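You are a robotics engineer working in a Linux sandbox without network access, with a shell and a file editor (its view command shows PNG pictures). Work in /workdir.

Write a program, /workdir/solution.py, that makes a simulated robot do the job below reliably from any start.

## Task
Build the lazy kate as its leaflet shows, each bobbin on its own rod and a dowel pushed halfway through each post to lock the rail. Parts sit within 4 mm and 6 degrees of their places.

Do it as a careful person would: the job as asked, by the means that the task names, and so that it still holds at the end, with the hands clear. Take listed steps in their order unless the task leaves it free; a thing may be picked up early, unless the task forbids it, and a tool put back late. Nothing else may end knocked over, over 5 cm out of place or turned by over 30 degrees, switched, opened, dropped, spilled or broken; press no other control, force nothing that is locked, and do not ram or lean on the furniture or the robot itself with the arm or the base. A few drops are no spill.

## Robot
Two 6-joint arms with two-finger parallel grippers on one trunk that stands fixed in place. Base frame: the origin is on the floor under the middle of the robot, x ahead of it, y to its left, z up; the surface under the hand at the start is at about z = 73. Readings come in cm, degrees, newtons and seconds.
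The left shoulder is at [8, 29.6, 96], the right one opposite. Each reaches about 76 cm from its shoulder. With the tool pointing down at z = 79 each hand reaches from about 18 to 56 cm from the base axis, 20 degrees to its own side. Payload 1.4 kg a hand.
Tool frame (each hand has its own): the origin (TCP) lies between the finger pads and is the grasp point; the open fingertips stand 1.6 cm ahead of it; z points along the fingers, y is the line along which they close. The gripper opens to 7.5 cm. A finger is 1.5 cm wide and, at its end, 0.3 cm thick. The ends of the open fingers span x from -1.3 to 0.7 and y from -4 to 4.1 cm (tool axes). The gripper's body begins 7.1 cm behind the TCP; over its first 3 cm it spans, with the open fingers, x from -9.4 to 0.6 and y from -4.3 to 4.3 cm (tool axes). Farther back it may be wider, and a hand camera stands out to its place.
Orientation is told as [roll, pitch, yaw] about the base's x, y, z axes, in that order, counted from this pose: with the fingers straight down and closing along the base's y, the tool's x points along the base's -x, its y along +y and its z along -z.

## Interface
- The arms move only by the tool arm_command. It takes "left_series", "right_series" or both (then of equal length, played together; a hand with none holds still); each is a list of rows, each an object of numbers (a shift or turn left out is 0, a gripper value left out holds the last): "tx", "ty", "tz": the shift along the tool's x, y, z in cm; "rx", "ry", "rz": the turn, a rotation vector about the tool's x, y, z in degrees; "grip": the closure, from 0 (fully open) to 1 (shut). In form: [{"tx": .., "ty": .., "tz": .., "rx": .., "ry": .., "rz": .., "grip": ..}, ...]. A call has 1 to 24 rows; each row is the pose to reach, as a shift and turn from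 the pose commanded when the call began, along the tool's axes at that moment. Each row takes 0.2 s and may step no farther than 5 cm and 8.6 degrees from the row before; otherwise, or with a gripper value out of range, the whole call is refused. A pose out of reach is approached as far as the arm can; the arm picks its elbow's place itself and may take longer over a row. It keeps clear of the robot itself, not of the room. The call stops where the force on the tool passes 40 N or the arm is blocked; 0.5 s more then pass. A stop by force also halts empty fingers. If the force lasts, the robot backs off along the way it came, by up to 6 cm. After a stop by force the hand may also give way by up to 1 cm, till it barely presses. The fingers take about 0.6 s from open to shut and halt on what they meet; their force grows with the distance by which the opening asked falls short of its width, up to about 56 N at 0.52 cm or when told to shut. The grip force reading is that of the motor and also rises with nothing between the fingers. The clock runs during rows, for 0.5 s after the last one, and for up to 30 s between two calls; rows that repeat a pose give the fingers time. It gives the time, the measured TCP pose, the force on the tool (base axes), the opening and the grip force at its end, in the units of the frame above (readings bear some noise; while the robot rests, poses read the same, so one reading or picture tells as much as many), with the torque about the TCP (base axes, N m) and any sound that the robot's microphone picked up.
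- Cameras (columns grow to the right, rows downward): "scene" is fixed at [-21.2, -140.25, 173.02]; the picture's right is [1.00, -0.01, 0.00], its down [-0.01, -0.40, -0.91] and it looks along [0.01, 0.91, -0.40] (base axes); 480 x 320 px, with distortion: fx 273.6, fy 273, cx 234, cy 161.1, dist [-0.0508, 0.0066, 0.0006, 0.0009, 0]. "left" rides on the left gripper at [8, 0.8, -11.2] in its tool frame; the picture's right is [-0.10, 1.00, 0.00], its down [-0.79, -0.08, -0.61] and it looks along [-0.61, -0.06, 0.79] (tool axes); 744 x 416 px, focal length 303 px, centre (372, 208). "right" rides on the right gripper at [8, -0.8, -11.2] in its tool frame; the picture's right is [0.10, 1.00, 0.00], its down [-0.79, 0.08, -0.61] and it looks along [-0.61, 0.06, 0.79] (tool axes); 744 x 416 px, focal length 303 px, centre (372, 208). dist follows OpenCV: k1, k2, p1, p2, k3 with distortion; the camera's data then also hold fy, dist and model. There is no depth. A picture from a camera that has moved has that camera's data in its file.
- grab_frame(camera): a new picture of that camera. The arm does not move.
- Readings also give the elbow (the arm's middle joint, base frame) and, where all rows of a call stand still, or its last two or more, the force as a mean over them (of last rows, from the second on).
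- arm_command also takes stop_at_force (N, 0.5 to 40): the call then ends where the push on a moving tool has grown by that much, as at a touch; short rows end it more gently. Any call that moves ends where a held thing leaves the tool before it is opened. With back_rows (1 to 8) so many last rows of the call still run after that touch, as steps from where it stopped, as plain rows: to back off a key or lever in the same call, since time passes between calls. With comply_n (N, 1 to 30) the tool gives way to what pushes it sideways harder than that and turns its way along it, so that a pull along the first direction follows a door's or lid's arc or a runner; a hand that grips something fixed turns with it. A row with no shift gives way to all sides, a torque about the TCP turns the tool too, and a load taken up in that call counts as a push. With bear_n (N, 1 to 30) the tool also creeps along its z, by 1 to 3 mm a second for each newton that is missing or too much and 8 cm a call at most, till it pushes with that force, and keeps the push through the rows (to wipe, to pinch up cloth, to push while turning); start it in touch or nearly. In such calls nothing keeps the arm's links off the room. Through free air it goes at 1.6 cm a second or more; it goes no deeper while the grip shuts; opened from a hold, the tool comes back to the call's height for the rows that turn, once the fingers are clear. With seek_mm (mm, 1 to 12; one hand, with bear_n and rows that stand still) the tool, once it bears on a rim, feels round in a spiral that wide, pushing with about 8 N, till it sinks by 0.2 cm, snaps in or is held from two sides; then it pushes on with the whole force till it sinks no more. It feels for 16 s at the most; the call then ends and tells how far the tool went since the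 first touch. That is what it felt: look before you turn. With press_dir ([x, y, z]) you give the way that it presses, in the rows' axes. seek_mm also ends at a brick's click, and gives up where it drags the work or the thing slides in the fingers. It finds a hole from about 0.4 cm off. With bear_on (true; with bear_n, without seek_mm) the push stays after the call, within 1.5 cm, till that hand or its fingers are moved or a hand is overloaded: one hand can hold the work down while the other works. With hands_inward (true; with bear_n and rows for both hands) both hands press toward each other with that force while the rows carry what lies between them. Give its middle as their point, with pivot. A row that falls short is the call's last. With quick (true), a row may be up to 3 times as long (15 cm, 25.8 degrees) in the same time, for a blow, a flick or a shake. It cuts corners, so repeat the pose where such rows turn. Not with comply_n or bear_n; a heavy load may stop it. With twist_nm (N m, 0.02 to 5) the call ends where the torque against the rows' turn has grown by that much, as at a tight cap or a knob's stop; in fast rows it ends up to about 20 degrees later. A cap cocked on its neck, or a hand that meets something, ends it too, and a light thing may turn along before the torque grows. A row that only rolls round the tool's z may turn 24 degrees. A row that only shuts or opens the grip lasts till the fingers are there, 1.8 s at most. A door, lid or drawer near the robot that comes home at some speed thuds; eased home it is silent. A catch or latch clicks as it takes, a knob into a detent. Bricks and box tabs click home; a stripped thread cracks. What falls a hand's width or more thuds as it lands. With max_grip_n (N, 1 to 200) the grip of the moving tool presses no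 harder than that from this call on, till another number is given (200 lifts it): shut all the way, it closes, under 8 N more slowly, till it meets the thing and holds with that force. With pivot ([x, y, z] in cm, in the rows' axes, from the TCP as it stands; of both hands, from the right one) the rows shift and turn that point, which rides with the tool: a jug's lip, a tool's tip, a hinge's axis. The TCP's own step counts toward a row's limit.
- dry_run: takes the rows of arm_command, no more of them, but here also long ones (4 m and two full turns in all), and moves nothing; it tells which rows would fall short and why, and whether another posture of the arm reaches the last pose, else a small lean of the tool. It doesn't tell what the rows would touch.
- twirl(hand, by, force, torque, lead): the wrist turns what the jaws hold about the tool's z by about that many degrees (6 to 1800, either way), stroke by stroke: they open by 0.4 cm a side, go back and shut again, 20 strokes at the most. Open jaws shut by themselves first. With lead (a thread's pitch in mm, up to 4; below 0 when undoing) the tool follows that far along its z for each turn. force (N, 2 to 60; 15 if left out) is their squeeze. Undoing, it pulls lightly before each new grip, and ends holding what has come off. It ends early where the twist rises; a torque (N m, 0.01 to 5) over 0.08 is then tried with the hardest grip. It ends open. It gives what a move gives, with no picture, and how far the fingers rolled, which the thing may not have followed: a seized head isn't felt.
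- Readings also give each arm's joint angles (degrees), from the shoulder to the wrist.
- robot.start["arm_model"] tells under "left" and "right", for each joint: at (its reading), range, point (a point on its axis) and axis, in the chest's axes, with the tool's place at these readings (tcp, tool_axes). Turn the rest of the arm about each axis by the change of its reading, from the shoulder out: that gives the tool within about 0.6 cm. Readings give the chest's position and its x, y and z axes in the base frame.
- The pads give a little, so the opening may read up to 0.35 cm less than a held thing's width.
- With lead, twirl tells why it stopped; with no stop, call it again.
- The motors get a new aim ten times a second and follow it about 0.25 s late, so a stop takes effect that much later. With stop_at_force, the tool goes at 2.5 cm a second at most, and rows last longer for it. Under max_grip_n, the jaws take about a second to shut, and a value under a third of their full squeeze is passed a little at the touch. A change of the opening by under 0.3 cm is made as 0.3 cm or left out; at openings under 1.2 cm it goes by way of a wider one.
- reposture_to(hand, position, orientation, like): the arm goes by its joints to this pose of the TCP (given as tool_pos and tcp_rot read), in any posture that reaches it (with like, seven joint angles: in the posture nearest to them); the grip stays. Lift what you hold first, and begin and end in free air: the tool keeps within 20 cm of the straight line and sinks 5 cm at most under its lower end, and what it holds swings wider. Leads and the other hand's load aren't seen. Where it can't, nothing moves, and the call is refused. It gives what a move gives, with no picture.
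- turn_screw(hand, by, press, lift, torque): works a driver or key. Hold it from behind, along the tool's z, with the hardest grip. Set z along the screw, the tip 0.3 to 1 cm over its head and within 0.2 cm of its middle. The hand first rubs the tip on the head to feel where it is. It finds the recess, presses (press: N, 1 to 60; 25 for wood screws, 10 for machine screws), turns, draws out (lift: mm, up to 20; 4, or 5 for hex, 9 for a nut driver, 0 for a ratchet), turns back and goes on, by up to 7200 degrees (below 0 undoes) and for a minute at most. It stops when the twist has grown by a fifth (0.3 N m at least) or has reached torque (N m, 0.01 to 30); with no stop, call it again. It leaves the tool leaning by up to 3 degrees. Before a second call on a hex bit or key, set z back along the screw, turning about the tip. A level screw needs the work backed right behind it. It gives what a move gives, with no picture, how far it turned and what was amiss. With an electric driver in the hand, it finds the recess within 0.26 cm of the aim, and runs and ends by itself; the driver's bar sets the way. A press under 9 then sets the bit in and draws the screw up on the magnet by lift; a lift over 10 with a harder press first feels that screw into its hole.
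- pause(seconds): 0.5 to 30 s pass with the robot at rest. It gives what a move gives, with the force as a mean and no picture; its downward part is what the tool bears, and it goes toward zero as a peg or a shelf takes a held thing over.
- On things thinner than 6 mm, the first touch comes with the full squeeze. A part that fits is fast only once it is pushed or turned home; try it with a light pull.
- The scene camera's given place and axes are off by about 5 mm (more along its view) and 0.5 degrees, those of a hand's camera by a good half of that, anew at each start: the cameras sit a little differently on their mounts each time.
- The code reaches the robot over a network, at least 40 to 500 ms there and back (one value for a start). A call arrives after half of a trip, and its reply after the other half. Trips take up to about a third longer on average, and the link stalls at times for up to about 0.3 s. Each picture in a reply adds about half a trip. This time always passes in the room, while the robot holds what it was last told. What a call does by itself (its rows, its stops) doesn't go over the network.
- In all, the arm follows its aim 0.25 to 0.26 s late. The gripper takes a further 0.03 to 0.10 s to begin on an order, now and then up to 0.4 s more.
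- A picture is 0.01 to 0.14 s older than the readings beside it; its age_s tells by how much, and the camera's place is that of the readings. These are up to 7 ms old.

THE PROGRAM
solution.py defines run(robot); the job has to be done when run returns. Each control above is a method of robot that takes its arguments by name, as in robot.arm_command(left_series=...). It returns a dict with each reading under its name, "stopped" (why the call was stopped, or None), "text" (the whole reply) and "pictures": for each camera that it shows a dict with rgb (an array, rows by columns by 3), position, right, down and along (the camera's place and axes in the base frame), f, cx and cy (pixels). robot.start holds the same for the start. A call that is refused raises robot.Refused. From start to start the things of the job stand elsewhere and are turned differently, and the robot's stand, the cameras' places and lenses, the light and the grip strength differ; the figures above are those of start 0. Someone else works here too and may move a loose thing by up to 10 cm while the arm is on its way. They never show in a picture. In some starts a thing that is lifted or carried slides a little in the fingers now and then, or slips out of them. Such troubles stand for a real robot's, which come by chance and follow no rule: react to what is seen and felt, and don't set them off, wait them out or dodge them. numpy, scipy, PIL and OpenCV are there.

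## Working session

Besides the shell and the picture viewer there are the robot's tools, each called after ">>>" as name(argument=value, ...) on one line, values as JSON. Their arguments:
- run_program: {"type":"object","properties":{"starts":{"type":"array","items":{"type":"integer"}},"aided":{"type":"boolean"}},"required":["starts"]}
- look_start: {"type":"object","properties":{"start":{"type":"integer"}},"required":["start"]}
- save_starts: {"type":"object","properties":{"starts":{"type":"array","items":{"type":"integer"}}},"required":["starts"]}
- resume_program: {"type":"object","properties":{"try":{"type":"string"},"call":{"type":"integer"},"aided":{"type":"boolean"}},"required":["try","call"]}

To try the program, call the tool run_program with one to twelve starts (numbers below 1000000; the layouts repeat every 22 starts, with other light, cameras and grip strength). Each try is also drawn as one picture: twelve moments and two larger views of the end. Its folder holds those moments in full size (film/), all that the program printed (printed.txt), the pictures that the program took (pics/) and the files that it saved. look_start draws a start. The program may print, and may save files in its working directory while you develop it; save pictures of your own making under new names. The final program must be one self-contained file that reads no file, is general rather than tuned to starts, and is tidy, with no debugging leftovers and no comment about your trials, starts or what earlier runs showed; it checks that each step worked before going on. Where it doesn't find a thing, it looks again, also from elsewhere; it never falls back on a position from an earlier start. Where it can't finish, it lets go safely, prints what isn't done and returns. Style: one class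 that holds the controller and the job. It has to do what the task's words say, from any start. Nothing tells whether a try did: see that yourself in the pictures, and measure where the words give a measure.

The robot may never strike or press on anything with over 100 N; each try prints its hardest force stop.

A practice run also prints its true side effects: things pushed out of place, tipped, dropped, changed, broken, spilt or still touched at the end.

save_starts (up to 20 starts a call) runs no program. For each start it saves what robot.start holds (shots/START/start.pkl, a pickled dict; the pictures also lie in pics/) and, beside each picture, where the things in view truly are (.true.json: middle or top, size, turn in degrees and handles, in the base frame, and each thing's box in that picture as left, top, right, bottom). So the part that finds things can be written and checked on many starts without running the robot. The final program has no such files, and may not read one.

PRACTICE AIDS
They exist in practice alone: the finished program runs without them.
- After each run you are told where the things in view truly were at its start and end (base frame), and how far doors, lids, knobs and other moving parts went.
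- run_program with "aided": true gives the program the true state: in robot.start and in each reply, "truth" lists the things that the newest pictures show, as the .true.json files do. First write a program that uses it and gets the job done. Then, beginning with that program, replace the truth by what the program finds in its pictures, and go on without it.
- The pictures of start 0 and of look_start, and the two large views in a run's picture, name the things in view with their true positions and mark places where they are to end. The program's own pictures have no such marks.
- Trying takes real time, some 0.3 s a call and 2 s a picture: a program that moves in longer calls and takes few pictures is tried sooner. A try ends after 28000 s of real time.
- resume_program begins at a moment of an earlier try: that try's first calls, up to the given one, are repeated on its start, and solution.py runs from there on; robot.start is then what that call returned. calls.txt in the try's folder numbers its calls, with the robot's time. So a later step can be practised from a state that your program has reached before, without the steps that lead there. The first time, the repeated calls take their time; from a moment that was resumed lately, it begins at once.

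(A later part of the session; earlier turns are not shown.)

```bash
cd /workdir && cat src/a_geom.py src/b_model.py src/c_vision.py
```

```text
"""Builds the lazy kate with two soft arms, guided by their hand cameras.

Lengths are in cm and angles in degrees. Poses are 4 x 4 matrices. The kit's frame has its origin on the mat
under the middle of the base, with x towards the leaflet, y to the left and z up.
"""
from itertools import product
from types import SimpleNamespace

import cv2
import numpy as np
from scipy.sparse.csgraph import dijkstra
from scipy.spatial.transform import Rotation

X, Y, Z = np.eye(3)


# ---------------------------------------------------------------- poses

def turn(vector):
    """Rotation matrix of a rotation vector in degrees."""
    return cv2.Rodrigues(np.radians(np.asarray(vector, float)))[0]


def turn_of(matrix):
    """Rotation vector, in degrees, of a rotation matrix or of a pose."""
    return Rotation.from_matrix(matrix[:3, :3]).as_rotvec(degrees=True)


def pose(place=(0, 0, 0), axes=None):
    result = np.eye(4)
    result[:3, 3] = place
    if axes is not None:
        result[:3, :3] = axes
    return result


def inverse(frame):
    return pose(-frame[:3, :3].T @ frame[:3, 3], frame[:3, :3].T)


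def carry(frame, points):
    return np.asarray(points, float) @ frame[:3, :3].T + frame[:3, 3]


def shifted(frame, shift):
    return pose(frame[:3, 3] + shift, frame[:3, :3])


def twisted(frame, twist, centre):
    """The frame after a shift (twist[:3]) and a turn (twist[3:]) about a point."""
    axes = turn(twist[3:])
    return pose(centre + twist[:3] - axes @ centre, axes) @ frame


def twist_between(start, end, centre):
    """The twist about a point that brings one frame to another."""
    motion = end @ inverse(start)
    return np.r_[carry(motion, centre) - centre, turn_of(motion)]


def unit(vectors):
    return vectors / np.maximum(np.linalg.norm(vectors, axis=-1, keepdims=True), 1e-9)


def cross(a, b):
    return a[..., [1, 2, 0]] * b[..., [2, 0, 1]] - a[..., [2, 0, 1]] * b[..., [1, 2, 0]]


def angle_between(a, b):
    return float(np.degrees(np.arccos(np.clip(unit(a) @ unit(b), -1, 1))))


# ---------------------------------------------------------------- the kit's shapes

COLOURS = {
    'mat': (116, 135, 152), 'table': (160, 108, 72), 'pine': (225, 172, 100), 'walnut': (100, 60, 38),
    'leather': (115, 68, 50), 'cherry': (195, 115, 70), 'steel': (130, 112, 96), 'maple': (220, 195, 140),
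    'red': (140, 38, 36), 'yellow': (180, 150, 28), 'blue': (36, 52, 112), 'black': (50, 50, 51),
    'ring': (150, 125, 70), 'paper': (235, 228, 210), 'hole': (60, 42, 26), 'room': (200, 188, 175),
    'silver': (170, 167, 163),
}


def block(colour, centre, size, bevel=0.0, axes=None, edges=True):
    return SimpleNamespace(kind='block', colour=colour, frame=pose(centre, axes), half=np.array(size) / 2,
                           bevel=bevel, edges=edges)


def cylinder(colour, centre, diameter, length, bevel=0.0, axes=None, edges=True):
    solid = block(colour, centre, (diameter, diameter, length), bevel, axes, edges)
    solid.kind = 'cylinder'
    return solid


def hole(centre, size, axes=None):
    """The mouth of a hole in a face: round for one size, else rectangular."""
    half = np.r_[np.broadcast_to(size, 2), 0] / 2
    return SimpleNamespace(kind='slot' if np.ndim(size) else 'bore', colour='hole', frame=pose(centre, axes),
                           half=half, bevel=0.0, edges=True)


def body(name, solids, frame=None):
    return SimpleNamespace(name=name, solids=solids, frame=np.eye(4) if frame is None else frame)


def without(things, unwanted):
    return [thing for thing in things if not any(thing is other for other in unwanted)]


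FLIP = turn((180, 0, 0))
BASE_TOP = 2.4
ROW_X = 1.2
POST_Y = 12.8
ROD_Y = 7.0
CROSS_HOLE = 14.7
GUIDE_HOLE = (-3.7, -3.5)
PEG_HOLE = (-3.5, 10.0)
POST_STANDS = [(0, 26), (0, 35)]
ROD_STANDS = [(10, 24), (10, 30.5), (10, 37)]
WASHER_STANDS = [(-10, 23), (-10, 30.5), (-10, 38)]
DOWEL_STANDS = [(-12.5, -24), (-12.5, -30)]
GUIDE_STAND = (10, -37)
PEG_STAND = (-11, -37)
RAIL_STAND = (-14, 0)

BASE = [block('pine', (0, 0, 1.2), (11.2, 31, 2.4)),
        *[hole((ROW_X, y, BASE_TOP), (1.42, 1.82)) for y in (-POST_Y, POST_Y)],
        *[hole((ROW_X, y, BASE_TOP), 0.78) for y in (-ROD_Y, 0, ROD_Y)],
        hole((*GUIDE_HOLE, BASE_TOP), (0.83, 1.23)), hole((*PEG_HOLE, BASE_TOP), 1.03)]
BOARD = [block('mat', (9, 0, -0.45), (58, 86, 0.9)),
         block('pine', (-6.05, 0, 0.3), (0.7, 18.6, 0.6)),
         *[block('pine', (0, y, 0.3), (6.7, 0.75, 0.6)) for y in (-15.97, 15.97)],
         *[block('pine', (x, y, 1.0), (2.9, 3.3, 2.0)) for x, y in POST_STANDS],
         *[block('pine', (x, y, 1.5), (2.3, 2.3, 3.0)) for x, y in ROD_STANDS],
         block('pine', (*GUIDE_STAND, 0.85), (2.3, 2.7, 1.7)),
         block('pine', (*PEG_STAND, 0.85), (2.5, 2.5, 1.7)), hole((*PEG_STAND, 1.7), 1.1),
         *[block('pine', (x + dx, y, 0.72), (0.8, 1.9, 1.44), edges=False) for x, y in DOWEL_STANDS for dx in (-2, 2)],
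         *[block('pine', (x, y, 0.4), (2.2, 2.2, 0.8), edges=False) for x, y in WASHER_STANDS],
         *[block('pine', (RAIL_STAND[0], y, 0.4), (3.6, 0.8, 0.8), edges=False) for y in (-10, 10)]]
POST = [block('walnut', (0, 0, 0.9), (1.4, 1.8, 1.8)), block('walnut', (0, 0, 7.4), (2.38, 2.78, 11.2), 0.15),
        block('walnut', (0, 0, 14.6), (1.42, 1.8, 3.2), 0.03), block('walnut', (0, 0, 16.3), (1.05, 1.45, 0.2), 0.02),
        *[hole((0.7 * side, 0, CROSS_HOLE), 0.78, turn((0, 90 * side, 0))) for side in (-1, 1)]]
ROD = [cylinder('steel', (0, 0, 7.5), 0.78, 15, 0.2)]
WASHER = [cylinder('leather', (0, 0, 0.25), 4.18, 0.5), hole((0, 0, 0.5), 0.95), hole((0, 0, 0), 0.95, FLIP)]
DOWEL = [cylinder('cherry', (0, 0, 3.2), 0.7, 6.4, 0.1)]
RAIL = [block('pine', (0, 0, 0.6), (3, 30, 1.2)),
        *[hole((0, y, z), size, axes) for z, axes in ((1.2, None), (0, FLIP)) for y, size in
          ((-POST_Y, (1.49, 1.88)), (-ROD_Y, 1.06), (0, 1.06), (ROD_Y, 1.06), (POST_Y, (1.49, 1.88)))]]
GUIDE = [block('maple', (0, 0, 0.75), (0.8, 1.2, 1.5)), block('maple', (0, 0, 4.05), (1.38, 1.8, 5.1), 0.15),
         cylinder('ring', (0, 0, 7.55), 1.8, 0.25, axes=turn((0, 90, 0)), edges=False)]
PEG = [cylinder('black', (0, 0, 0.8), 0.97, 1.6, 0.1), cylinder('black', (0, 0, 2.15), 1.38, 1.3, 0.1),
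       cylinder('black', (0, 0, 3.7), 2.18, 2.0, 0.3)]


def bobbin_shape(colour):
    return [cylinder('maple', (0, 0, 0.25), 5.58, 0.5), cylinder(colour, (0, 0, 5), 4.82, 9, 0.5),
            cylinder('maple', (0, 0, 9.75), 5.58, 0.5), hole((0, 0, 10), 0.85), hole((0, 0, 0), 0.85, FLIP)]


TABLE = [block('table', (18.5, 0, -2.4), (79, 126, 3), edges=False), block('room', (0, 75, 30), (120, 20, 80), edges=False)]
LEAFLET = [block('paper', (28.1, 0, 13.25), (0.6, 42, 32.6), axes=turn((0, 35.6, 0)), edges=False)]
TRUNK = [block('black', (1, 0, 70), (26, 92, 40)), block('black', (-2, 0, 120), (10, 10, 70)),
         *[cylinder('black', (7, y, 94), 10.4, 12) for y in (-30, 30)]]
KIT_GUESS = (44, 3, 73.9)
LOOSE_HEIGHT = 11.0


# ---------------------------------------------------------------- pictures

def tone(rgb):
    """Log brightness and two log colour ratios: their differences do not depend on light or colour cast."""
    red, green, blue = np.moveaxis(np.log(np.asarray(rgb, np.float32) + 12), -1, 0)
    return np.stack([(red + green + blue) / 6, red - green, (red + green) / 2 - blue], -1)


TONES = {name: tone(rgb) for name, rgb in COLOURS.items()}


def colour_of(solid, frame):
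    """Steel mirrors the table while it stands, and the ceiling while it lies."""
    return 'silver' if solid.colour == 'steel' and abs(frame[2, 2]) < 0.7 else solid.colour


def make_view(picture):
    """A camera's picture with its lens and its pose (x right, y down, z along)."""
    rgb = np.asarray(picture['rgb'], np.float32)
    axes = Rotation.from_matrix(np.array([picture['right'], picture['down'], picture['along']]).T).as_matrix()
    return SimpleNamespace(rgb=rgb, tone=tone(cv2.GaussianBlur(rgb, (0, 0), 0.7)), focal=picture['f'],
                           centre=np.array([picture['cx'], picture['cy']]) - 0.5,
                           frame=pose(picture['position'], axes), hidden=np.zeros(rgb.shape[:2], bool))


def project(view, points):
    """Pixels and depths of points."""
    local = (points - view.frame[:3, 3]) @ view.frame[:3, :3]
    return local[..., :2] / np.maximum(local[..., 2:], 0.1) * view.focal + view.centre, local[..., 2]


def rays_of(view, pixels):
    flat = (np.asarray(pixels, float) - view.centre) / view.focal
    return unit(np.concatenate([flat, np.ones_like(flat[..., :1])], -1)) @ view.frame[:3, :3].T


def in_sight(view, pixels, margin=3):
    """Which pixels lie in the picture and not behind the fingers."""
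    height, width = view.hidden.shape
    inside = np.all((pixels > margin) & (pixels < (width - 1 - margin, height - 1 - margin)), -1)
    spots = np.where(inside[..., None], pixels + 0.5, 0).astype(int)
    return inside & ~view.hidden[spots[..., 1], spots[..., 0]]


def cast(bodies, origin, rays):
    """For each ray: the distance to the first solid, that solid's tone, and its label."""
    reach = np.full(len(rays), 1e3)
    tones = np.tile(TONES['room'], (len(rays), 1))
    owner = np.full(len(rays), -1)
    for index, thing in enumerate(bodies):
        for label, solid in enumerate(thing.solids, 100 * index):
            if solid.colour == 'hole':
                continue
            frame = thing.frame @ solid.frame
            offset = frame[:3, 3] - origin
            near = np.flatnonzero(offset @ offset - (rays @ offset) ** 2 < solid.half @ solid.half)
            if not len(near):
                continue
            start, way = -offset @ frame[:3, :3], rays[near] @ frame[:3, :3] + 1e-9
            low, high = (-solid.half - start) / way, (solid.half - start) / way
            enter, leave = np.minimum(low, high), np.maximum(low, high)
            if solid.kind == 'cylinder':
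                a, b = (way[:, :2] ** 2).sum(1), way[:, :2] @ start[:2]
                square = b * b - a * (start[:2] @ start[:2] - solid.half[0] ** 2)
                root = np.sign(square) * np.sqrt(np.abs(square))
                enter[:, :2], leave[:, :2] = ((-b - root) / a)[:, None], ((-b + root) / a)[:, None]
            enter, leave = enter.max(1), leave.min(1)
            hit = (enter < leave) & (enter > 0) & (enter < reach[near])
            reach[near[hit]], tones[near[hit]], owner[near[hit]] = enter[hit], TONES[colour_of(solid, frame)], label
    return reach, tones, owner


def solid_outline(solid, eye, spacing):
    """Points on a solid's edges as seen from eye, with tangents, outward ways and kinds, in its own frame.

    Kinds: 0 a silhouette, 1 a crease between two faces in view, 2 a hole's mouth.
    """
    half, bevel, found = solid.half, solid.bevel, []

    def add(points, tangents, outward, kind):
        found.append(np.column_stack([points, np.broadcast_to(tangents, points.shape),
                                      np.broadcast_to(outward, points.shape), np.broadcast_to(kind, len(points))]))

    def along(axis, least=2):
        length = max(half[axis] - bevel - 0.6 * spacing, 0.4 * half[axis])
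        return np.linspace(-length, length, int(np.clip(2 * length / spacing, least, 70)))[:, None] * np.eye(3)[axis]

    def ring(least):
        count = 2 * int(np.clip(np.pi * half[0] / spacing, least, 30))
        angles = (np.arange(count) + 0.5) * 2 * np.pi / count
        return np.column_stack([np.cos(angles), np.sin(angles), np.zeros(count)])

    if solid.kind == 'bore' and eye[2] > 0.2 * np.linalg.norm(eye):
        radial = ring(8)
        add(radial * half[0], cross(Z, radial), radial, 2)
    elif solid.kind == 'slot' and eye[2] > 0.2 * np.linalg.norm(eye):
        for axis in (0, 1):
            for side in (np.eye(3)[1 - axis], -np.eye(3)[1 - axis]):
                add(along(axis, 4) + side * half, np.eye(3)[axis], side, 2)
    elif solid.kind == 'block':
        for axis in range(3):
            for first in (np.eye(3)[axis - 1], -np.eye(3)[axis - 1]):
                for second in (np.eye(3)[axis - 2], -np.eye(3)[axis - 2]):
                    corner = (first + second) * (half - bevel)
                    facing = int((eye - corner) @ first > bevel) + int((eye - corner) @ second > bevel)
                    if facing == 1 or (facing == 2 and not bevel):
                        side = unit(cross(np.eye(3)[axis], eye - corner))
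                        side *= np.sign(side @ (first + second) + 1e-9)
                        add(along(axis) + corner + bevel * side, np.eye(3)[axis], side, facing - 1)
    elif solid.kind == 'cylinder':
        distance = np.linalg.norm(eye[:2])
        if distance > 1.05 * half[0]:
            toward, sine = np.r_[eye[:2], 0] / distance, half[0] / distance
            for sign in (-1, 1):
                side = sine * toward + sign * np.sqrt(1 - sine ** 2) * cross(Z, toward)
                add(along(2) + half[0] * side, Z, side, 0)
        radial = ring(6)
        for end in (Z, -Z):
            points = radial * (half[0] - bevel) + end * (half[2] - bevel)
            facing = (((eye - points) * radial).sum(1) > bevel).astype(int) + ((eye - points) @ end > bevel)
            side = unit(cross(cross(Z, radial), eye - points))
            side *= np.sign((side * (radial + end)).sum(1, keepdims=True) + 1e-9)
            keep = (facing == 1) | ((facing == 2) & (bevel == 0))
            add((points + 0.8 * bevel * side)[keep], cross(Z, radial)[keep], side[keep], facing[keep] - 1)
    return np.vstack(found) if found else np.zeros((0, 10))


def outline(view, bodies, scene, spacing=4.0):
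    """The edges of some bodies that a view should show within a scene, with the contrast expected across each.

    A pale edge before the leaflet or the room may have any contrast, and counts as a crease.
    """
    eye, rows = view.frame[:3, 3], [np.zeros((0, 15))]
    for thing in bodies:
        index = next(k for k, other in enumerate(scene) if other is thing)
        for label, solid in enumerate(thing.solids, 100 * index):
            frame = thing.frame @ solid.frame
            local = (frame[:3, 3] - eye) @ view.frame[:3, :3]
            if not solid.edges or np.any(np.abs(local[:2]) > local[2] * np.array([1.3, 0.75]) + 1.7 * solid.half.max()):
                continue
            edge = solid_outline(solid, carry(inverse(frame), eye), spacing * np.linalg.norm(local) / view.focal)
            rows.append(np.column_stack([carry(frame, edge[:, :3]), edge[:, 3:6] @ frame[:3, :3].T,
                                         edge[:, 6:9] @ frame[:3, :3].T, edge[:, 9],
                                         np.tile([*TONES[colour_of(solid, frame)], label, solid.bevel], (len(edge), 1))]))
    rows = np.vstack(rows)
    pixels, depth = project(view, rows[:, :3])
    keep = (depth > 2) & in_sight(view, pixels)
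    facing = np.linalg.norm(cross(rows[:, 3:6], unit(rows[:, :3] - eye)), axis=1)
    keep &= np.diff(np.floor(np.cumsum(np.minimum(1.3 * facing, 1))), prepend=0) > 0
    rows, pixels = rows[keep], pixels[keep]
    points, kind = rows[:, :3], rows[:, 9].astype(int)
    normal = unit(project(view, points + 0.01 * rows[:, 3:6])[0] - pixels)[:, ::-1] * (1, -1)
    normal *= np.sign(((project(view, points + 0.01 * rows[:, 6:9])[0] - pixels) * normal).sum(1, keepdims=True))
    count, distance = len(points), np.linalg.norm(points - eye, axis=1)
    beyond = pixels + (2 + 0.45 * rows[:, 14] * view.focal / distance)[:, None] * normal
    reach, tones, owner = cast(scene, eye, rays_of(view, np.vstack([pixels, beyond, pixels - 2 * normal])))
    reach = np.where(owner.reshape(3, count) == rows[:, 13], distance, reach.reshape(3, count))
    behind = tones[count:2 * count]
    contrast = rows[:, 10:13] - behind
    motley = np.all(behind == TONES['paper'], 1) | np.all(behind == TONES['room'], 1)
    kind[(kind == 0) & motley & (np.abs(contrast[:, 0]) < 0.2)] = 1
    contrast[kind == 2] = (-0.5, 0, 0)
    strength = np.linalg.norm(contrast, axis=1)
    keep = (reach[0] > distance - 0.45) & (reach.min(0) > distance - 1.0)
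    keep &= (kind == 1) | (strength > 0.12)
    contrast[kind == 1] = (1, 0, 0)
    return SimpleNamespace(points=points[keep], normal=normal[keep], kind=kind[keep], contrast=unit(contrast[keep]),
                           strength=np.where(kind == 1, 0.25, strength)[keep])


def sample(image, pixels):
    """The image at fractional pixels, given as rows by columns by 2."""
    return cv2.remap(image, pixels.astype(np.float32), None, cv2.INTER_LINEAR, borderMode=cv2.BORDER_REPLICATE)


def edge_scores(edges, steps):
    """How well steps in tone (edges by places by 3) match the contrast expected at each edge, from 0 to 1."""
    match = np.einsum('nsc,nc->ns', steps, edges.contrast)
    match = np.where(edges.kind[:, None] == 1, np.abs(match), np.maximum(match, 0))
    return match / (match + 0.25 * edges.strength[:, None] + 0.04)


def find_edges(view, edges, width):
    """Searches across each expected edge. Gives the pixel found and how sure it is."""
    pixels = project(view, edges.points)[0]
    offsets = np.arange(-width - 3, width + 3.1, 0.5)
    line = pixels[:, None] + offsets[:, None] * edges.normal[:, None]
    aside = edges.normal[:, None, ::-1] * (0.7, -0.7)
    tones = sample(view.tone, line)
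    colours = (sample(view.rgb, line + aside) + sample(view.rgb, line - aside) + sample(view.rgb, line)) / 3
    scores = edge_scores(edges, tones[:, 4:-8] - tones[:, 8:-4])
    peak = np.pad((scores[:, 1:-1] >= scores[:, :-2]) & (scores[:, 1:-1] > scores[:, 2:]), ((0, 0), (1, 1)))
    best = np.argmax(scores * peak * np.exp(-0.5 * (offsets[6:-6] / (1.3 * width)) ** 2), 1)
    rows = np.arange(len(best))
    window = colours[rows[:, None], best[:, None] + np.arange(1, 12)]
    step = window[:, :2].mean(1) - window[:, -2:].mean(1)
    slope = np.einsum('nsc,nc->ns', window[:, :-2] - window[:, 2:], step)
    slope = np.maximum(slope - 0.3 * slope.max(1, keepdims=True), 0) + 1e-6
    offset = offsets[best + 6] + slope @ np.linspace(-2, 2, 9) / slope.sum(1)
    found = pixels + offset[:, None] * edges.normal
    return found, (scores * peak)[rows, best] * in_sight(view, found)


def edge_slopes(view, edges, points, centre):
    """How far each edge moves across itself, in pixels, for each part of a twist of its body about a point."""
    local = (points - view.frame[:3, 3]) @ view.frame[:3, :3]
    inward = -(edges.normal * local[:, :2]).sum(1) / local[:, 2]
    slope = (np.column_stack([edges.normal, inward]) * view.focal / local[:, 2:]) @ view.frame[:3, :3].T
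    return np.hstack([slope, np.radians(cross(points - centre, slope))])


def thinned(edges, count):
    pick = np.linspace(0, len(edges.points) - 1, min(len(edges.points), count)).astype(int)
    return SimpleNamespace(**{name: values[pick] for name, values in vars(edges).items()})


def edge_support(view, edges, spots, stride):
    """How well a view supports each of many placings of some edges (edges by placings by 2)."""
    across = stride * edges.normal[:, None]
    scores = edge_scores(edges, sample(view.tone, spots - across) - sample(view.tone, spots + across))
    return np.where(edges.kind == 1, 0.3, 1.0) @ np.where(in_sight(view, spots), scores, 0.3)


def best_shift(view, edges, width):
    """The shift in pixels, up to a width, at which the expected edges match the picture best."""
    edges, stride = thinned(edges, 260), 1.5 if width < 12 else 2.5
    steps = np.arange(-(width // stride), width // stride + 1) * stride
    shifts = np.stack(np.meshgrid(steps, steps), -1).reshape(-1, 2)
    support = edge_support(view, edges, project(view, edges.points)[0][:, None] + shifts, stride)
    return shifts[np.argmax(support / len(edges.points) - 0.035 * ((shifts / width) ** 2).sum(1))]


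def fit_twist(sightings, centre, offset, spread, width):
    """The twist about a point that lays edges onto what views show, held to a prior.

    sightings: pairs of a view and edges. The prior puts the twist at -offset, with the covariance spread.
    Gives the twist, its covariance and, for each sighting, which edges were found where they should be.
    """
    found = [find_edges(view, edges, width) for view, edges in sightings]
    prior = np.linalg.inv(spread)
    twist, agree, information = np.zeros(6), [], prior
    for scale in np.geomspace(max(0.7 * width, 1.0), max(0.2 * width, 0.7), 5):
        information, pull, agree = prior.copy(), -prior @ (twist + offset), []
        motion = twisted(np.eye(4), twist, centre)
        for (view, edges), (pixels, sure) in zip(sightings, found):
            points = carry(motion, edges.points)
            miss = ((pixels - project(view, points)[0]) * edges.normal).sum(1)
            weight = np.clip((sure - 0.2) / 0.35, 0, 1) * np.array([1.0, 0.3, 1.5])[edges.kind]
            weight = weight / (1 + (miss / scale) ** 2) ** 2 / scale ** 2
            slopes = edge_slopes(view, edges, points, centre)
            information += slopes.T @ (slopes * weight[:, None])
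            pull += slopes.T @ (weight * miss)
            agree.append((np.abs(miss) < 1.2) & (sure > 0.3))
        twist = twist + np.linalg.solve(information, pull)
    return twist, np.linalg.inv(information), agree


def spread_of(shift, angle):
    """Covariance of a twist from its deviations."""
    return np.diag(np.r_[np.broadcast_to(shift, 3), np.broadcast_to(angle, 3)] ** 2.0)


def wobble(lever, shift, angle):
    """Covariance of the twist about a point when a body moves and turns about a pivot; lever leads from it there."""
    transfer = np.eye(6)
    transfer[:3, 3:] = np.radians(cross(np.eye(3), np.asarray(lever, float))).T
    return transfer @ spread_of(shift, angle) @ transfer.T


def share_found(sightings, agree):
    """The share of outline points that were found, creases left out, and how many were looked for."""
    flags = np.concatenate([ok[edges.kind != 1] for (_, edges), ok in zip(sightings, agree)] + [np.zeros(0, bool)])
    return (flags.mean() if len(flags) else 0.0), len(flags)


def fit_camera(view, bodies, scene, spread, search):
    """Corrects a view's pose by the edges of bodies whose places are known. search is in pixels."""
    guess = view.frame
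    result = SimpleNamespace(share=0.0, count=0, spread=spread)
    edges = outline(view, bodies, scene)
    if len(edges.points) < 20:
        return result
    right, down = best_shift(view, edges, search) / view.focal
    view.frame = view.frame @ pose(axes=turn(np.degrees([down, -right, 0]) * 0.85))
    for width in [w for w in (14, 9) if w < search] + [6, 4, 2.5, 2]:
        edges = outline(view, bodies, scene)
        if len(edges.points) < 20:
            break
        centre = view.frame[:3, 3]
        twist, result.spread, agree = fit_twist([(view, edges)], centre, -twist_between(guess, view.frame, centre),
                                                spread, width)
        view.frame = inverse(twisted(np.eye(4), twist, centre)) @ view.frame
        result.share, result.count = share_found([(view, edges)], agree)
    return result


def fit_body(views, thing, scene, frame, guess, spread):
    """Fits a body's pose to its edges in some views, beginning at a frame. spread, about its middle, holds it to a guess."""
    moved = body(thing.name, thing.solids, frame)
    scene = without(scene, [thing]) + [moved]
    result = SimpleNamespace(share=0.0, count=0, spread=spread, frame=frame, faint=colour_of(thing.solids[0], frame) == 'steel')
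    for width in (7, 4.5, 3, 2, 2):
        sightings = [(view, outline(view, [moved], scene, 3.0)) for view in views]
        sightings = [(view, edges) for view, edges in sightings if len(edges.points) > 3]
        if not sightings:
            break
        centre = carry(moved.frame, thing.middle)
        offset = twist_between(guess, moved.frame, carry(guess, thing.middle))
        twist, result.spread, agree = fit_twist(sightings, centre, offset, spread, width)
        result.frame = moved.frame = twisted(moved.frame, twist, centre)
        result.share, result.count = share_found(sightings, agree)
    return result


def scan_body(views, thing, scene, centre, spread):
    """Tries many twists about a point, drawn from a spread. Gives the body's pose after the best, if it is clearly better."""
    scene = without(scene, [thing]) + [thing]
    sightings = [(view, thinned(outline(view, [thing], scene, 3.0), 130)) for view in views]
    sightings = [(view, edges) for view, edges in sightings if len(edges.points) > 3]
    if not sightings:
        return None
    random, best = np.random.default_rng(0), np.zeros(6)
    for scale, stride, count in ((1.5, 2.5, 4000), (0.3, 1.5, 600)):
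        twists = best + random.multivariate_normal(np.zeros(6), spread, count) * random.uniform(0, scale, (count, 1))
        twists[:2] = np.zeros(6), best
        turns, total = Rotation.from_rotvec(twists[:, 3:], degrees=True).as_matrix(), 0
        for view, edges in sightings:
            points = (turns @ (edges.points - centre).T).transpose(2, 0, 1) + centre + twists[:, :3]
            total = total + edge_support(view, edges, project(view, points)[0], stride)
        winner = np.argmax(total)
        best = twists[winner]
    return twisted(thing.frame, best, centre) if total[winner] > 1.06 * total[0] + 1 else None
```

```bash
cd /workdir && cat src/d_arm.py src/e_errors.py
```

```text
# ---------------------------------------------------------------- the arms

TOOL_DOWN = np.diag([-1.0, 1.0, -1.0])
FULL_GAP = 7.5
TAKING_PLAY, LEAVING_PLAY = 1.8, 0.8
JOINT_LEVERS = np.array([0.8, 0.8, 0.6, 0.35, 0.3, 0.2])

# A finger's outline from its own camera, as (x, y beyond the pad, z) in the tool frame.
FINGER_BACK = np.array([(0.6, 0.31, 1.55), (0.6, 0.455, 0.8), (0.6, 0.6, -0.11), (0.6, 0.745, -0.9),
                        (0.6, 0.985, -1.65), (0.6, 1.265, -2.3), (0.6, 1.5, -2.95), (0.6, 1.745, -3.45)])
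FINGER_PAD = np.array([(0.5, 0.05, 1.6), (-0.45, 0.05, 1.6), (-0.9, 0.055, 1.16), (-1.27, 0.06, 0.77),
                       (-1.6, 0.05, 0.33), (-1.96, 0.065, -0.04), (-2.33, 0.08, -0.4)])
FINGER_ROOT = np.array([(0.6, 2.7, -5.2), (0.6, 2.9, -7), (-9.4, 2.9, -7), (-9.4, 0, -6), (-5, 0, -3.4), (0.6, 0, -7)])
# Balls (x, y, z, radius) that cover one finger and the rest of the hand.
FINGER_BALLS = np.array([(x, radius, z, radius) for z, radius, xs in [
    (1.38, 0.22, (0.4, 0.0, -0.4)), (0.6, 0.27, (0.35, -0.4, -1.1)), (-0.5, 0.38, (0.25, -0.9, -2.0)),
    (-1.9, 0.58, (0.05, -1.5, -3.0)), (-3.5, 0.9, (-0.25, -2.3, -4.3)), (-5.6, 1.35, (-0.7, -3.2, -5.7, -8.1))]
    for x in xs])
HAND_BALLS = np.array([(x, y, -8.2, 1.6) for x in (-0.9, -3.3, -5.7, -8.0) for y in (-3.4, -1.1, 1.1, 3.4)]
                      + [(-4.4, 0, -11.5, 3.2), (-4.4, 0, -14.5, 3.2), (-4.4, 0, -17.5, 3.5), (-8.0, 0, -11, 1.8),
                         (0.5, 0, -12.7, 1.0), (3, 0, -12.6, 1.1), (5.5, 0, -12.4, 1.3), (8.6, 0, -12.1, 2.6)])


def tool_axes(tilt, heading, roll=0.0):
    """Axes of a tool that leans forward from pointing down, towards a heading, rolled about its own z."""
    return turn((0, 0, heading)) @ turn((0, -tilt, 0)) @ TOOL_DOWN @ turn((0, 0, roll))


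def spin(axis, angles):
    """Rotation matrices about one of the three axes."""
    cosine, sine = np.cos(np.radians(angles)), np.sin(np.radians(angles))
    result = np.zeros(np.shape(angles) + (3, 3))
    first, second = (axis + 1) % 3, (axis + 2) % 3
    result[..., axis, axis] = 1
    result[..., first, first] = result[..., second, second] = cosine
    result[..., second, first], result[..., first, second] = sine, -sine
    return result


def make_linkage(model, chest):
    """The arm's links in its reference posture: upper arm up, forearm ahead, tool down. Joints count from there."""
    joints, reference = [0, 1, 3, 4, 5, 6], np.array([0, 0, 90, 90, 90, 0])
    points = np.vstack([np.array(model['point'])[joints], model['tcp']]) + chest
    axes = unit(np.array(model['axis'], float)[joints])
    for k, change in enumerate(reference - np.array(model['at'])[joints]):
        motion = twisted(np.eye(4), np.r_[0, 0, 0, axes[k] * change], points[k])
        points[k:], axes[k:] = carry(motion, points[k:]), axes[k:] @ motion[:3, :3].T
    points[4, :2] = points[5, :2]
    limits = (np.array(model['range'])[joints] - reference[:, None]) * np.sign(axes.sum(1))[:, None]
    return SimpleNamespace(foot=points[0], links=np.diff(points[[0, 1, 2, 3, 4, 6]], axis=0), limits=np.sort(limits))


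def forward(linkage, joints):
    """Tool poses for joint angles (any number by 6), with a point on each joint's axis and the axes."""
    joints = np.asarray(joints, float)
    frames = [spin(2, joints[..., 0])]
    for k, axis in enumerate((1, 1, 1, 0, 2)):
        frames.append(frames[-1] @ spin(axis, joints[..., k + 1]))
    points = [np.broadcast_to(linkage.foot, joints.shape[:-1] + (3,))]
    for k, link in zip((0, 1, 2, 3, 5), linkage.links):
        points.append(points[-1] + frames[k] @ link)
    tool = np.zeros(joints.shape[:-1] + (4, 4))
    tool[..., :3, :3], tool[..., :3, 3], tool[..., 3, 3] = frames[5] @ TOOL_DOWN, points[5], 1
    axes = [frame[..., axis] for frame, axis in zip(frames, (2, 1, 1, 1, 0, 2))]
    return tool, np.stack(points[:5] + points[4:5], -2), np.stack(axes, -2)


def backward(linkage, tools):
    """Joint angles, elbow up, for tool poses. Out of reach, the arm comes out stretched."""
    axes = tools[..., :3, :3] @ TOOL_DOWN
    wrist = tools[..., :3, 3] - axes @ linkage.links[4] - linkage.foot
    swing = np.degrees(np.arctan2(wrist[..., 1], wrist[..., 0]))
    local = spin(2, -swing) @ axes
    pitch = np.arctan2(local[..., 0, 2], local[..., 2, 2])
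    side = -np.arcsin(np.clip(local[..., 1, 2], -1, 1))
    roll = np.arctan2(local[..., 1, 0], local[..., 1, 1])
    offset, upper, fore, drop = linkage.links[:4, 2] + 1j * linkage.links[:4, 0]
    span = wrist[..., 2] + 1j * np.hypot(wrist[..., 0], wrist[..., 1]) - offset - drop * np.exp(1j * pitch)
    bend = np.arccos(np.clip((abs(span) ** 2 - abs(upper) ** 2 - abs(fore) ** 2) / (2 * abs(upper * fore)), -1, 1))
    elbow = bend - np.angle(fore / upper)
    shoulder = np.angle(span / (upper + fore * np.exp(1j * elbow)))
    rest = np.degrees(np.stack([shoulder, elbow, pitch - shoulder - elbow, side, roll], -1))
    return np.concatenate([swing[..., None], rest], -1)


def joint_room(linkage, joints):
    """Degrees left before the nearest joint limit or a nearly stretched elbow."""
    stretched = -np.degrees(np.arctan2(linkage.links[2, 0], linkage.links[2, 2]))
    room = np.minimum(joints - linkage.limits[:, 0], linkage.limits[:, 1] - joints)
    room[..., 2] = np.minimum(room[..., 2], joints[..., 2] - stretched - 16)
    room[..., 4] -= 10
    return room.min(-1)


def sag_torques(points, axes):
    """Roughly the torque that the arm's own weight puts on each joint, in N m."""
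    centres = np.array([(points[1] + points[2]) / 2, (points[2] + points[3]) / 2, points[4], points[4] - 6 * axes[5]])
    weights = np.array([15, 10, 4.5, 9]) * (np.array([1, 2, 3, 5]) >= np.arange(6)[:, None])
    moments = (cross(centres - points[:, None], -Z) * weights[..., None]).sum(1) / 100
    return (moments * axes).sum(1)


def hand_balls(gap):
    """Balls that cover a hand, for one gap between its fingers or for each of many."""
    finger = FINGER_BALLS + np.asarray(gap)[..., None, None] * (0, 0.5, 0, 0)
    rest = np.broadcast_to(HAND_BALLS, finger.shape[:-2] + HAND_BALLS.shape)
    return np.concatenate([finger, finger * (1, -1, 1, 1), rest], -2)


def shape_balls(solids):
    """Balls that roughly fill a shape."""
    balls = []
    for solid in solids:
        if solid.colour == 'hole':
            continue
        radius = min(solid.half.min(), 1.2)
        counts = np.ceil((solid.half - radius) / max(radius, 0.5) - 0.05).astype(int) + 1
        spans = [np.linspace(radius - half, half - radius, count) for half, count in zip(solid.half, counts)]
        grid = np.stack(np.meshgrid(*spans), -1).reshape(-1, 3)
        if solid.kind == 'cylinder':
            rim = np.abs(grid[:, :2]).max(1) > solid.half[0] - radius - 1e-6
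            grid = grid[rim]
            grid[:, :2] = unit(grid[:, :2]) * (solid.half[0] - radius)
        balls.append(np.column_stack([carry(solid.frame, grid), np.full(len(grid), radius)]))
    return np.vstack(balls)


def place_balls(frames, balls):
    """Balls carried by each of some poses."""
    centres = balls[..., :3] @ np.swapaxes(frames[..., :3, :3], -1, -2) + frames[..., None, :3, 3]
    return np.concatenate([centres, np.broadcast_to(balls[..., 3:], centres.shape[:-1] + (1,))], -1)


def link_balls(points):
    """Balls along the upper arm, the forearm and the wrist, from the joints' points."""
    steps = [(1, 0.6, 4.5), (1, 0.8, 4.5), (1, 1.0, 5.5), (2, 0.2, 5.0), (2, 0.4, 4.0), (2, 0.6, 4.0), (2, 0.8, 4.0),
             (2, 1.0, 4.8), (3, 0.6, 5.0), (3, 1.0, 5.8)]
    centres = np.stack([points[..., k, :] * (1 - share) + points[..., k + 1, :] * share for k, share, _ in steps], -2)
    radii = np.broadcast_to(np.array(steps)[:, 2:], centres.shape[:-1] + (1,))
    return np.concatenate([centres, radii], -1)


def clearance(balls, bodies, horizon=6.0):
    """For each set of balls, its least distance from some bodies, up to a horizon."""
    flat = balls.reshape(-1, 4)
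    least = np.full(len(flat), horizon)
    low, high = (flat[:, :3] - flat[:, 3:] - horizon).T.copy(), (flat[:, :3] + flat[:, 3:] + horizon).T.copy()
    for thing in bodies:
        for solid in thing.solids:
            if solid.colour == 'hole':
                continue
            frame = thing.frame @ solid.frame
            extent = np.abs(frame[:3, :3]) @ solid.half
            near = np.flatnonzero(low[2] < frame[2, 3] + extent[2])
            for axis in (1, 0):
                near = near[(low[axis, near] < frame[axis, 3] + extent[axis])
                            & (high[axis, near] > frame[axis, 3] - extent[axis])]
            if not len(near):
                continue
            local = np.abs((flat[near, :3] - frame[:3, 3]) @ frame[:3, :3])
            if solid.kind == 'cylinder':
                local[:, 0] = local[:, 1] = np.hypot(local[:, 0], local[:, 1])
            beyond = (local - solid.half)[:, int(solid.kind == 'cylinder'):]
            distance = np.linalg.norm(np.maximum(beyond, 0), axis=1) + np.minimum(beyond.max(1), 0)
            least[near] = np.minimum(least[near], distance - flat[near, 3])
    return least.reshape(balls.shape[:-1]).min(-1)


def ball_clearance(balls, others):
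    """For each set of balls, its least distance from one other set."""
    squares = (balls[..., :3] ** 2).sum(-1)[..., None] + (others[:, :3] ** 2).sum(-1) - 2 * balls[..., :3] @ others[:, :3].T
    return (np.sqrt(np.maximum(squares, 0)) - balls[..., 3:] - others[:, 3]).min((-1, -2))


def lowest(balls):
    return (balls[..., 2] - balls[..., 3]).min(-1)


def cheapest_path(nodes, risks, risk, known):
    """The cheapest path through some postures from the first to the second, or None, and its greatest risk.

    The risks along a step are only worked out once it lies on a promising path, and are kept in known.
    Steps that pass near a place where another one was blocked become less promising.
    """
    places = nodes * JOINT_LEVERS
    lengths = np.linalg.norm(places[:, None] - places, axis=-1) + 1e-6
    hopes, costs = lengths + 5 + np.maximum(risks[:, None], risks), np.full(lengths.shape, np.nan)

    def search(graph):
        totals, before = dijkstra(graph, indices=1, return_predecessors=True)
        path = [0]
        while np.isfinite(totals[0]) and path[-1] != 1:
            path.append(before[path[-1]])
        return path if len(path) > 1 else None

    def check(a, b):
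        if (a, b) not in known:
            known[a, b] = risk(np.linspace(nodes[a], nodes[b], int(lengths[a, b] / 1.2) + 4))
        costs[a, b] = costs[b, a] = lengths[a, b] + 5 + known[a, b].max()
        blocked = np.linspace(places[a], places[b], len(known[a, b]))[known[a, b] > 40]
        if len(blocked):
            squares = ((places - blocked[len(blocked) // 2]) ** 2).sum(1)
            along = (squares[:, None] - squares + lengths ** 2) / (2 * lengths)
            nearest = np.clip(along, 0, lengths)
            hopes[:] += 30 * np.exp(-(squares[:, None] - nearest * (2 * along - nearest)) / 25)

    for step in list(known):
        check(*step)
    for _ in range(80):
        path = search(np.where(np.isnan(costs), hopes, costs)) or []
        open_steps = [step for step in zip(path, path[1:]) if np.isnan(costs[step])]
        if not open_steps:
            break
        for step in open_steps:
            check(*step)
    path = search(np.where(np.isnan(costs), np.inf, costs))
    return path, (costs - lengths - 5)[path[:-1], path[1:]].max() if path else np.inf


def stirring(count, radius, way):
    """Shifts that circle round a way, out to a radius and back to the middle."""
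    steps = np.arange(count)
    radii = radius * np.minimum(np.minimum(0.4 + 1.2 * steps / count, 1), (count - 1 - steps) / 3)
    first = unit(cross(way, Y if abs(way[1]) < 0.7 else X))
    angles = np.radians(45 * steps)[:, None]
    return radii[:, None] * (np.cos(angles) * first + np.sin(angles) * cross(way, first))


def hide_balls(view, balls):
    """Marks what some balls cover in a view as hidden."""
    mask = view.hidden.astype(np.uint8)
    for (pixel, depth), radius in zip(zip(*project(view, balls[:, :3])), balls[:, 3]):
        if depth > radius and np.abs(pixel).max() < 2000:
            cv2.circle(mask, tuple(pixel.astype(int)), int((radius + 0.3) * view.focal / depth), 1, -1)
    view.hidden = mask > 0


def hide_fingers(view, tool, gap):
    """Marks what a hand's own fingers cover in its view as hidden."""
    mask = np.zeros(view.hidden.shape, np.uint8)
    pieces = [np.array([(x, y, z) for x in (-9.4, 0.7) for y in (-6.5, 6.5) for z in (-6.1, -9)])]
    for sign in (-1, 1):
        for corners in (np.vstack([FINGER_BACK[:4], FINGER_PAD]), np.vstack([FINGER_BACK[3:], FINGER_PAD[-1:], FINGER_ROOT])):
            pieces.append((corners + (0, gap / 2, 0)) * (1, sign, 1))
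    for corners in pieces:
        cv2.fillConvexPoly(mask, cv2.convexHull(project(view, carry(tool, corners))[0].round().astype(np.int32)), 1)
    view.hidden = cv2.dilate(mask, np.ones((7, 7), np.uint8)) > 0


def finger_edges(view, gap):
    """The fingers' edges, for a view whose pose is given in the tool frame."""
    points, normals = [], []
    for sign in (-1, 1):
        for line, outward in ((FINGER_BACK, 1), (FINGER_PAD, -1)):
            line = (line + (0, gap / 2, 0)) * (1, sign, 1)
            for start, end in zip(line[:-1], line[1:]):
                across = unit(np.subtract(*project(view, np.array([end, start]))[0]))[::-1] * (1, -1)
                points += [start + (end - start) * share for share in (0.15, 0.38, 0.62, 0.85)]
                normals += [across * np.sign(across[0] * sign * outward)] * 4
        tip = np.array([(0.6, sign * (gap / 2 + y), 1.6) for y in (0.12, 0.15, 0.18, 0.21, 0.24)])
        points, normals = points + list(tip), normals + [np.array([0.0, -1.0])] * len(tip)
    count = len(points)
    return SimpleNamespace(points=np.array(points), normal=np.array(normals), kind=np.zeros(count, int),
                           contrast=np.tile([-1.0, 0, 0], (count, 1)), strength=np.full(count, 0.4))


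def fit_mount(views, gaps, nominal):
    """Where a camera truly sits in its tool's frame, from the fingers in its pictures. None if they don't show."""
    views = [SimpleNamespace(**{**vars(view), 'frame': nominal, 'hidden': np.zeros_like(view.hidden)}) for view in views]
    best = (0.45, None)
    for depth in (-0.7, 0.0, 0.7):
        mount = nominal @ pose((0, 0, depth))
        views[0].frame = mount
        shift = best_shift(views[0], finger_edges(views[0], gaps[0]), 30)
        mount = mount @ pose(np.r_[-shift * (14.5 - depth) / views[0].focal, 0])
        for width in (8, 5, 3, 2, 2):
            for view in views:
                view.frame = mount
            sightings = [(view, finger_edges(view, gap)) for view, gap in zip(views, gaps)]
            twist, _, agree = fit_twist(sightings, mount[:3, 3], -twist_between(nominal, mount, mount[:3, 3]),
                                        spread_of(0.5, 0.15), width)
            mount = inverse(twisted(np.eye(4), twist, mount[:3, 3])) @ mount
        best = max(best, (share_found(sightings, agree)[0], mount), key=lambda pair: pair[0])
    return best[1]


# ---------------------------------------------------------------- where an arm truly is

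# An arm's errors, six numbers each: its foot's pose, joint offsets, flex, backlash, passing joint errors,
# the tool's pose on the wrist, and the pose of the held part in the fingers.
FOOT, JOINT_TERMS, PASSING, BEND, HOLD = slice(0, 6), slice(6, 30), slice(24, 30), slice(30, 36), slice(36, 42)
ERROR_SPREAD = np.array([[3, 3, 2, 1.2, 1.2, 3], [2.5] * 6, [0.01, 0.15, 0.2, 0.5, 0.5, 0.3], [0.1] * 6,
                         [0.08, 0.08, 0.1, 0.15, 0.15, 0.15], [0.25, 0.25, 0.25, 0.4, 0.4, 0.4], [0.01] * 6]).ravel()
USUAL_TERMS = np.array([[0] * 6, [0, 0.12, 0.15, 0.6, 0.6, 0], [-0.1] * 6, [0] * 6], float)
PICTURE_NOISE = spread_of(0.02, 0.05)


def read_pose(reply, side):
    axes = Rotation.from_euler('xyz', reply[side + '_tcp_rot'], degrees=True).as_matrix()
    return pose(reply[side + '_tool_pos'], axes @ TOOL_DOWN)


def make_arm(start, side):
    linkage = make_linkage(start['arm_model'][side], np.array(start['chest position']))
    read = read_pose(start, side)
    camera = inverse(read) @ make_view(start['pictures'][side]).frame
    arm = SimpleNamespace(side=side, linkage=linkage, read=read, read_joints=backward(linkage, read),
                          read_camera=camera, camera=camera, gap=start[side + '_finger_gap'], sense=np.zeros(6),
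                          foot=np.eye(4), terms=USUAL_TERMS.copy(), bend=np.eye(4), hold=np.eye(4), part=None,
                          grip=np.eye(4), width=0.0, spread=np.diag(ERROR_SPREAD ** 2), barred=[], view=None)
    locate(arm)
    return arm


def error_factors(arm, joints):
    """What each of the joint terms is multiplied by in a posture."""
    return np.array([np.ones(6), sag_torques(*forward(arm.linkage, joints)[1:]), arm.sense, np.ones(6)])


def locate(arm):
    """Works out the true joints and tool pose from the readings, and carries the held part along."""
    arm.joints = arm.read_joints + (arm.terms * error_factors(arm, arm.read_joints)).sum(0)
    arm.tool = tool_at(arm, arm.joints)
    if arm.part:
        arm.part.frame = arm.tool @ arm.hold


def tool_at(arm, joints):
    return arm.foot @ forward(arm.linkage, joints)[0] @ arm.bend


def joints_for(arm, tools):
    return backward(arm.linkage, inverse(arm.foot) @ tools @ inverse(arm.bend))


def reading_for(arm, joints):
    """The pose that the tool would read in a true posture."""
    guess = joints - arm.joints + arm.read_joints
    return forward(arm.linkage, joints - (arm.terms * error_factors(arm, guess)).sum(0))[0]


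def follow(arm, read):
    """Takes in a new reading. The farther the arm went, the less is left of its passing errors."""
    joints = backward(arm.linkage, read)
    step = joints - arm.read_joints
    arm.read, arm.read_joints, arm.sense = read, joints, np.clip(arm.sense + step / 0.2, -1, 1)
    keep = np.ones(len(ERROR_SPREAD))
    keep[PASSING] = np.exp(-np.abs(step).sum() / 60 - np.minimum(np.abs(step), 1) / 8)
    arm.terms[3] *= keep[PASSING]
    arm.spread = arm.spread * np.outer(keep, keep) + np.diag((1 - keep ** 2) * ERROR_SPREAD ** 2)
    locate(arm)


def error_slopes(arm, centre, of_arm=1.0, of_hold=0.0):
    """The twist about a point that each error gives the tool (of_arm) and a part within the fingers (of_hold)."""
    def screws(points, axes):
        return np.hstack([np.radians(cross(axes, centre - points)), axes]).T

    def free(frame):
        return np.hstack([np.vstack([frame[:3, :3], np.zeros((3, 3))]), screws(frame[:3, 3], frame[:3, :3].T)])

    points, axes = forward(arm.linkage, arm.joints)[1:]
    joints = screws(carry(arm.foot, points), axes @ arm.foot[:3, :3].T)
    own = np.hstack([free(np.eye(4)), *[joints * factor for factor in error_factors(arm, arm.read_joints)],
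                     free(arm.tool)])
    return np.hstack([of_arm * own, of_hold * free(arm.tool)])


def absorb(arm, slopes, twist, prior, posterior, trust=0.15):
    """Kalman update of an arm's errors by a fit that went from a prior to a posterior spread and found a twist."""
    seen = trust * (np.linalg.inv(posterior) - np.linalg.inv(prior))
    soften = np.linalg.inv(np.eye(6) + seen @ PICTURE_NOISE)
    seen, pull = soften @ seen, trust * soften @ np.linalg.solve(posterior, twist)
    gain = arm.spread @ slopes.T @ np.linalg.inv(np.eye(6) + seen @ slopes @ arm.spread @ slopes.T)
    step = gain @ pull
    spread = arm.spread - gain @ seen @ slopes @ arm.spread
    arm.spread = (spread + spread.T) / 2
    arm.terms += step[JOINT_TERMS].reshape(4, 6)
    arm.foot = twisted(arm.foot, step[FOOT], np.zeros(3))
    arm.bend = arm.bend @ twisted(np.eye(4), step[BEND], np.zeros(3))
    arm.hold = twisted(arm.hold, step[HOLD], np.zeros(3))
    locate(arm)


def hold_spread(shift, angle):
    """How a part may move between the pads, which nearly fix it in three ways of the six."""
    return spread_of((shift, 0.04, shift), (1.0, angle, 1.0))


def set_hold(arm, frame, shift, angle):
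    """Takes the held part to lie at a pose, give or take a shift and an angle."""
    arm.hold, arm.part.frame = inverse(arm.tool) @ frame, frame
    arm.spread[HOLD], arm.spread[:, HOLD] = 0, 0
    arm.spread[HOLD, HOLD] = hold_spread(shift, angle)


def grips_width(arm, width):
    """Whether the fingers' gap fits a thing of that width."""
    return width - 0.5 < arm.gap < width + 0.35


def load_balls(arm):
    """Balls that fill the held part, in the tool's frame. None for an empty hand."""
    return place_balls(arm.hold, shape_balls(arm.part.solids)) if arm.part else None


def arm_balls(arm, joints, gap, load=None):
    """Balls that cover an arm, and a load, in each of some true postures."""
    tools, points, _ = forward(arm.linkage, joints)
    tools = arm.foot @ tools @ arm.bend
    groups = [place_balls(tools, hand_balls(gap)), link_balls(carry(arm.foot, points))]
    return np.concatenate(groups if load is None else groups + [place_balls(tools, load)], -2)


def own_balls(arm):
    return arm_balls(arm, arm.joints, arm.gap, load_balls(arm))
```

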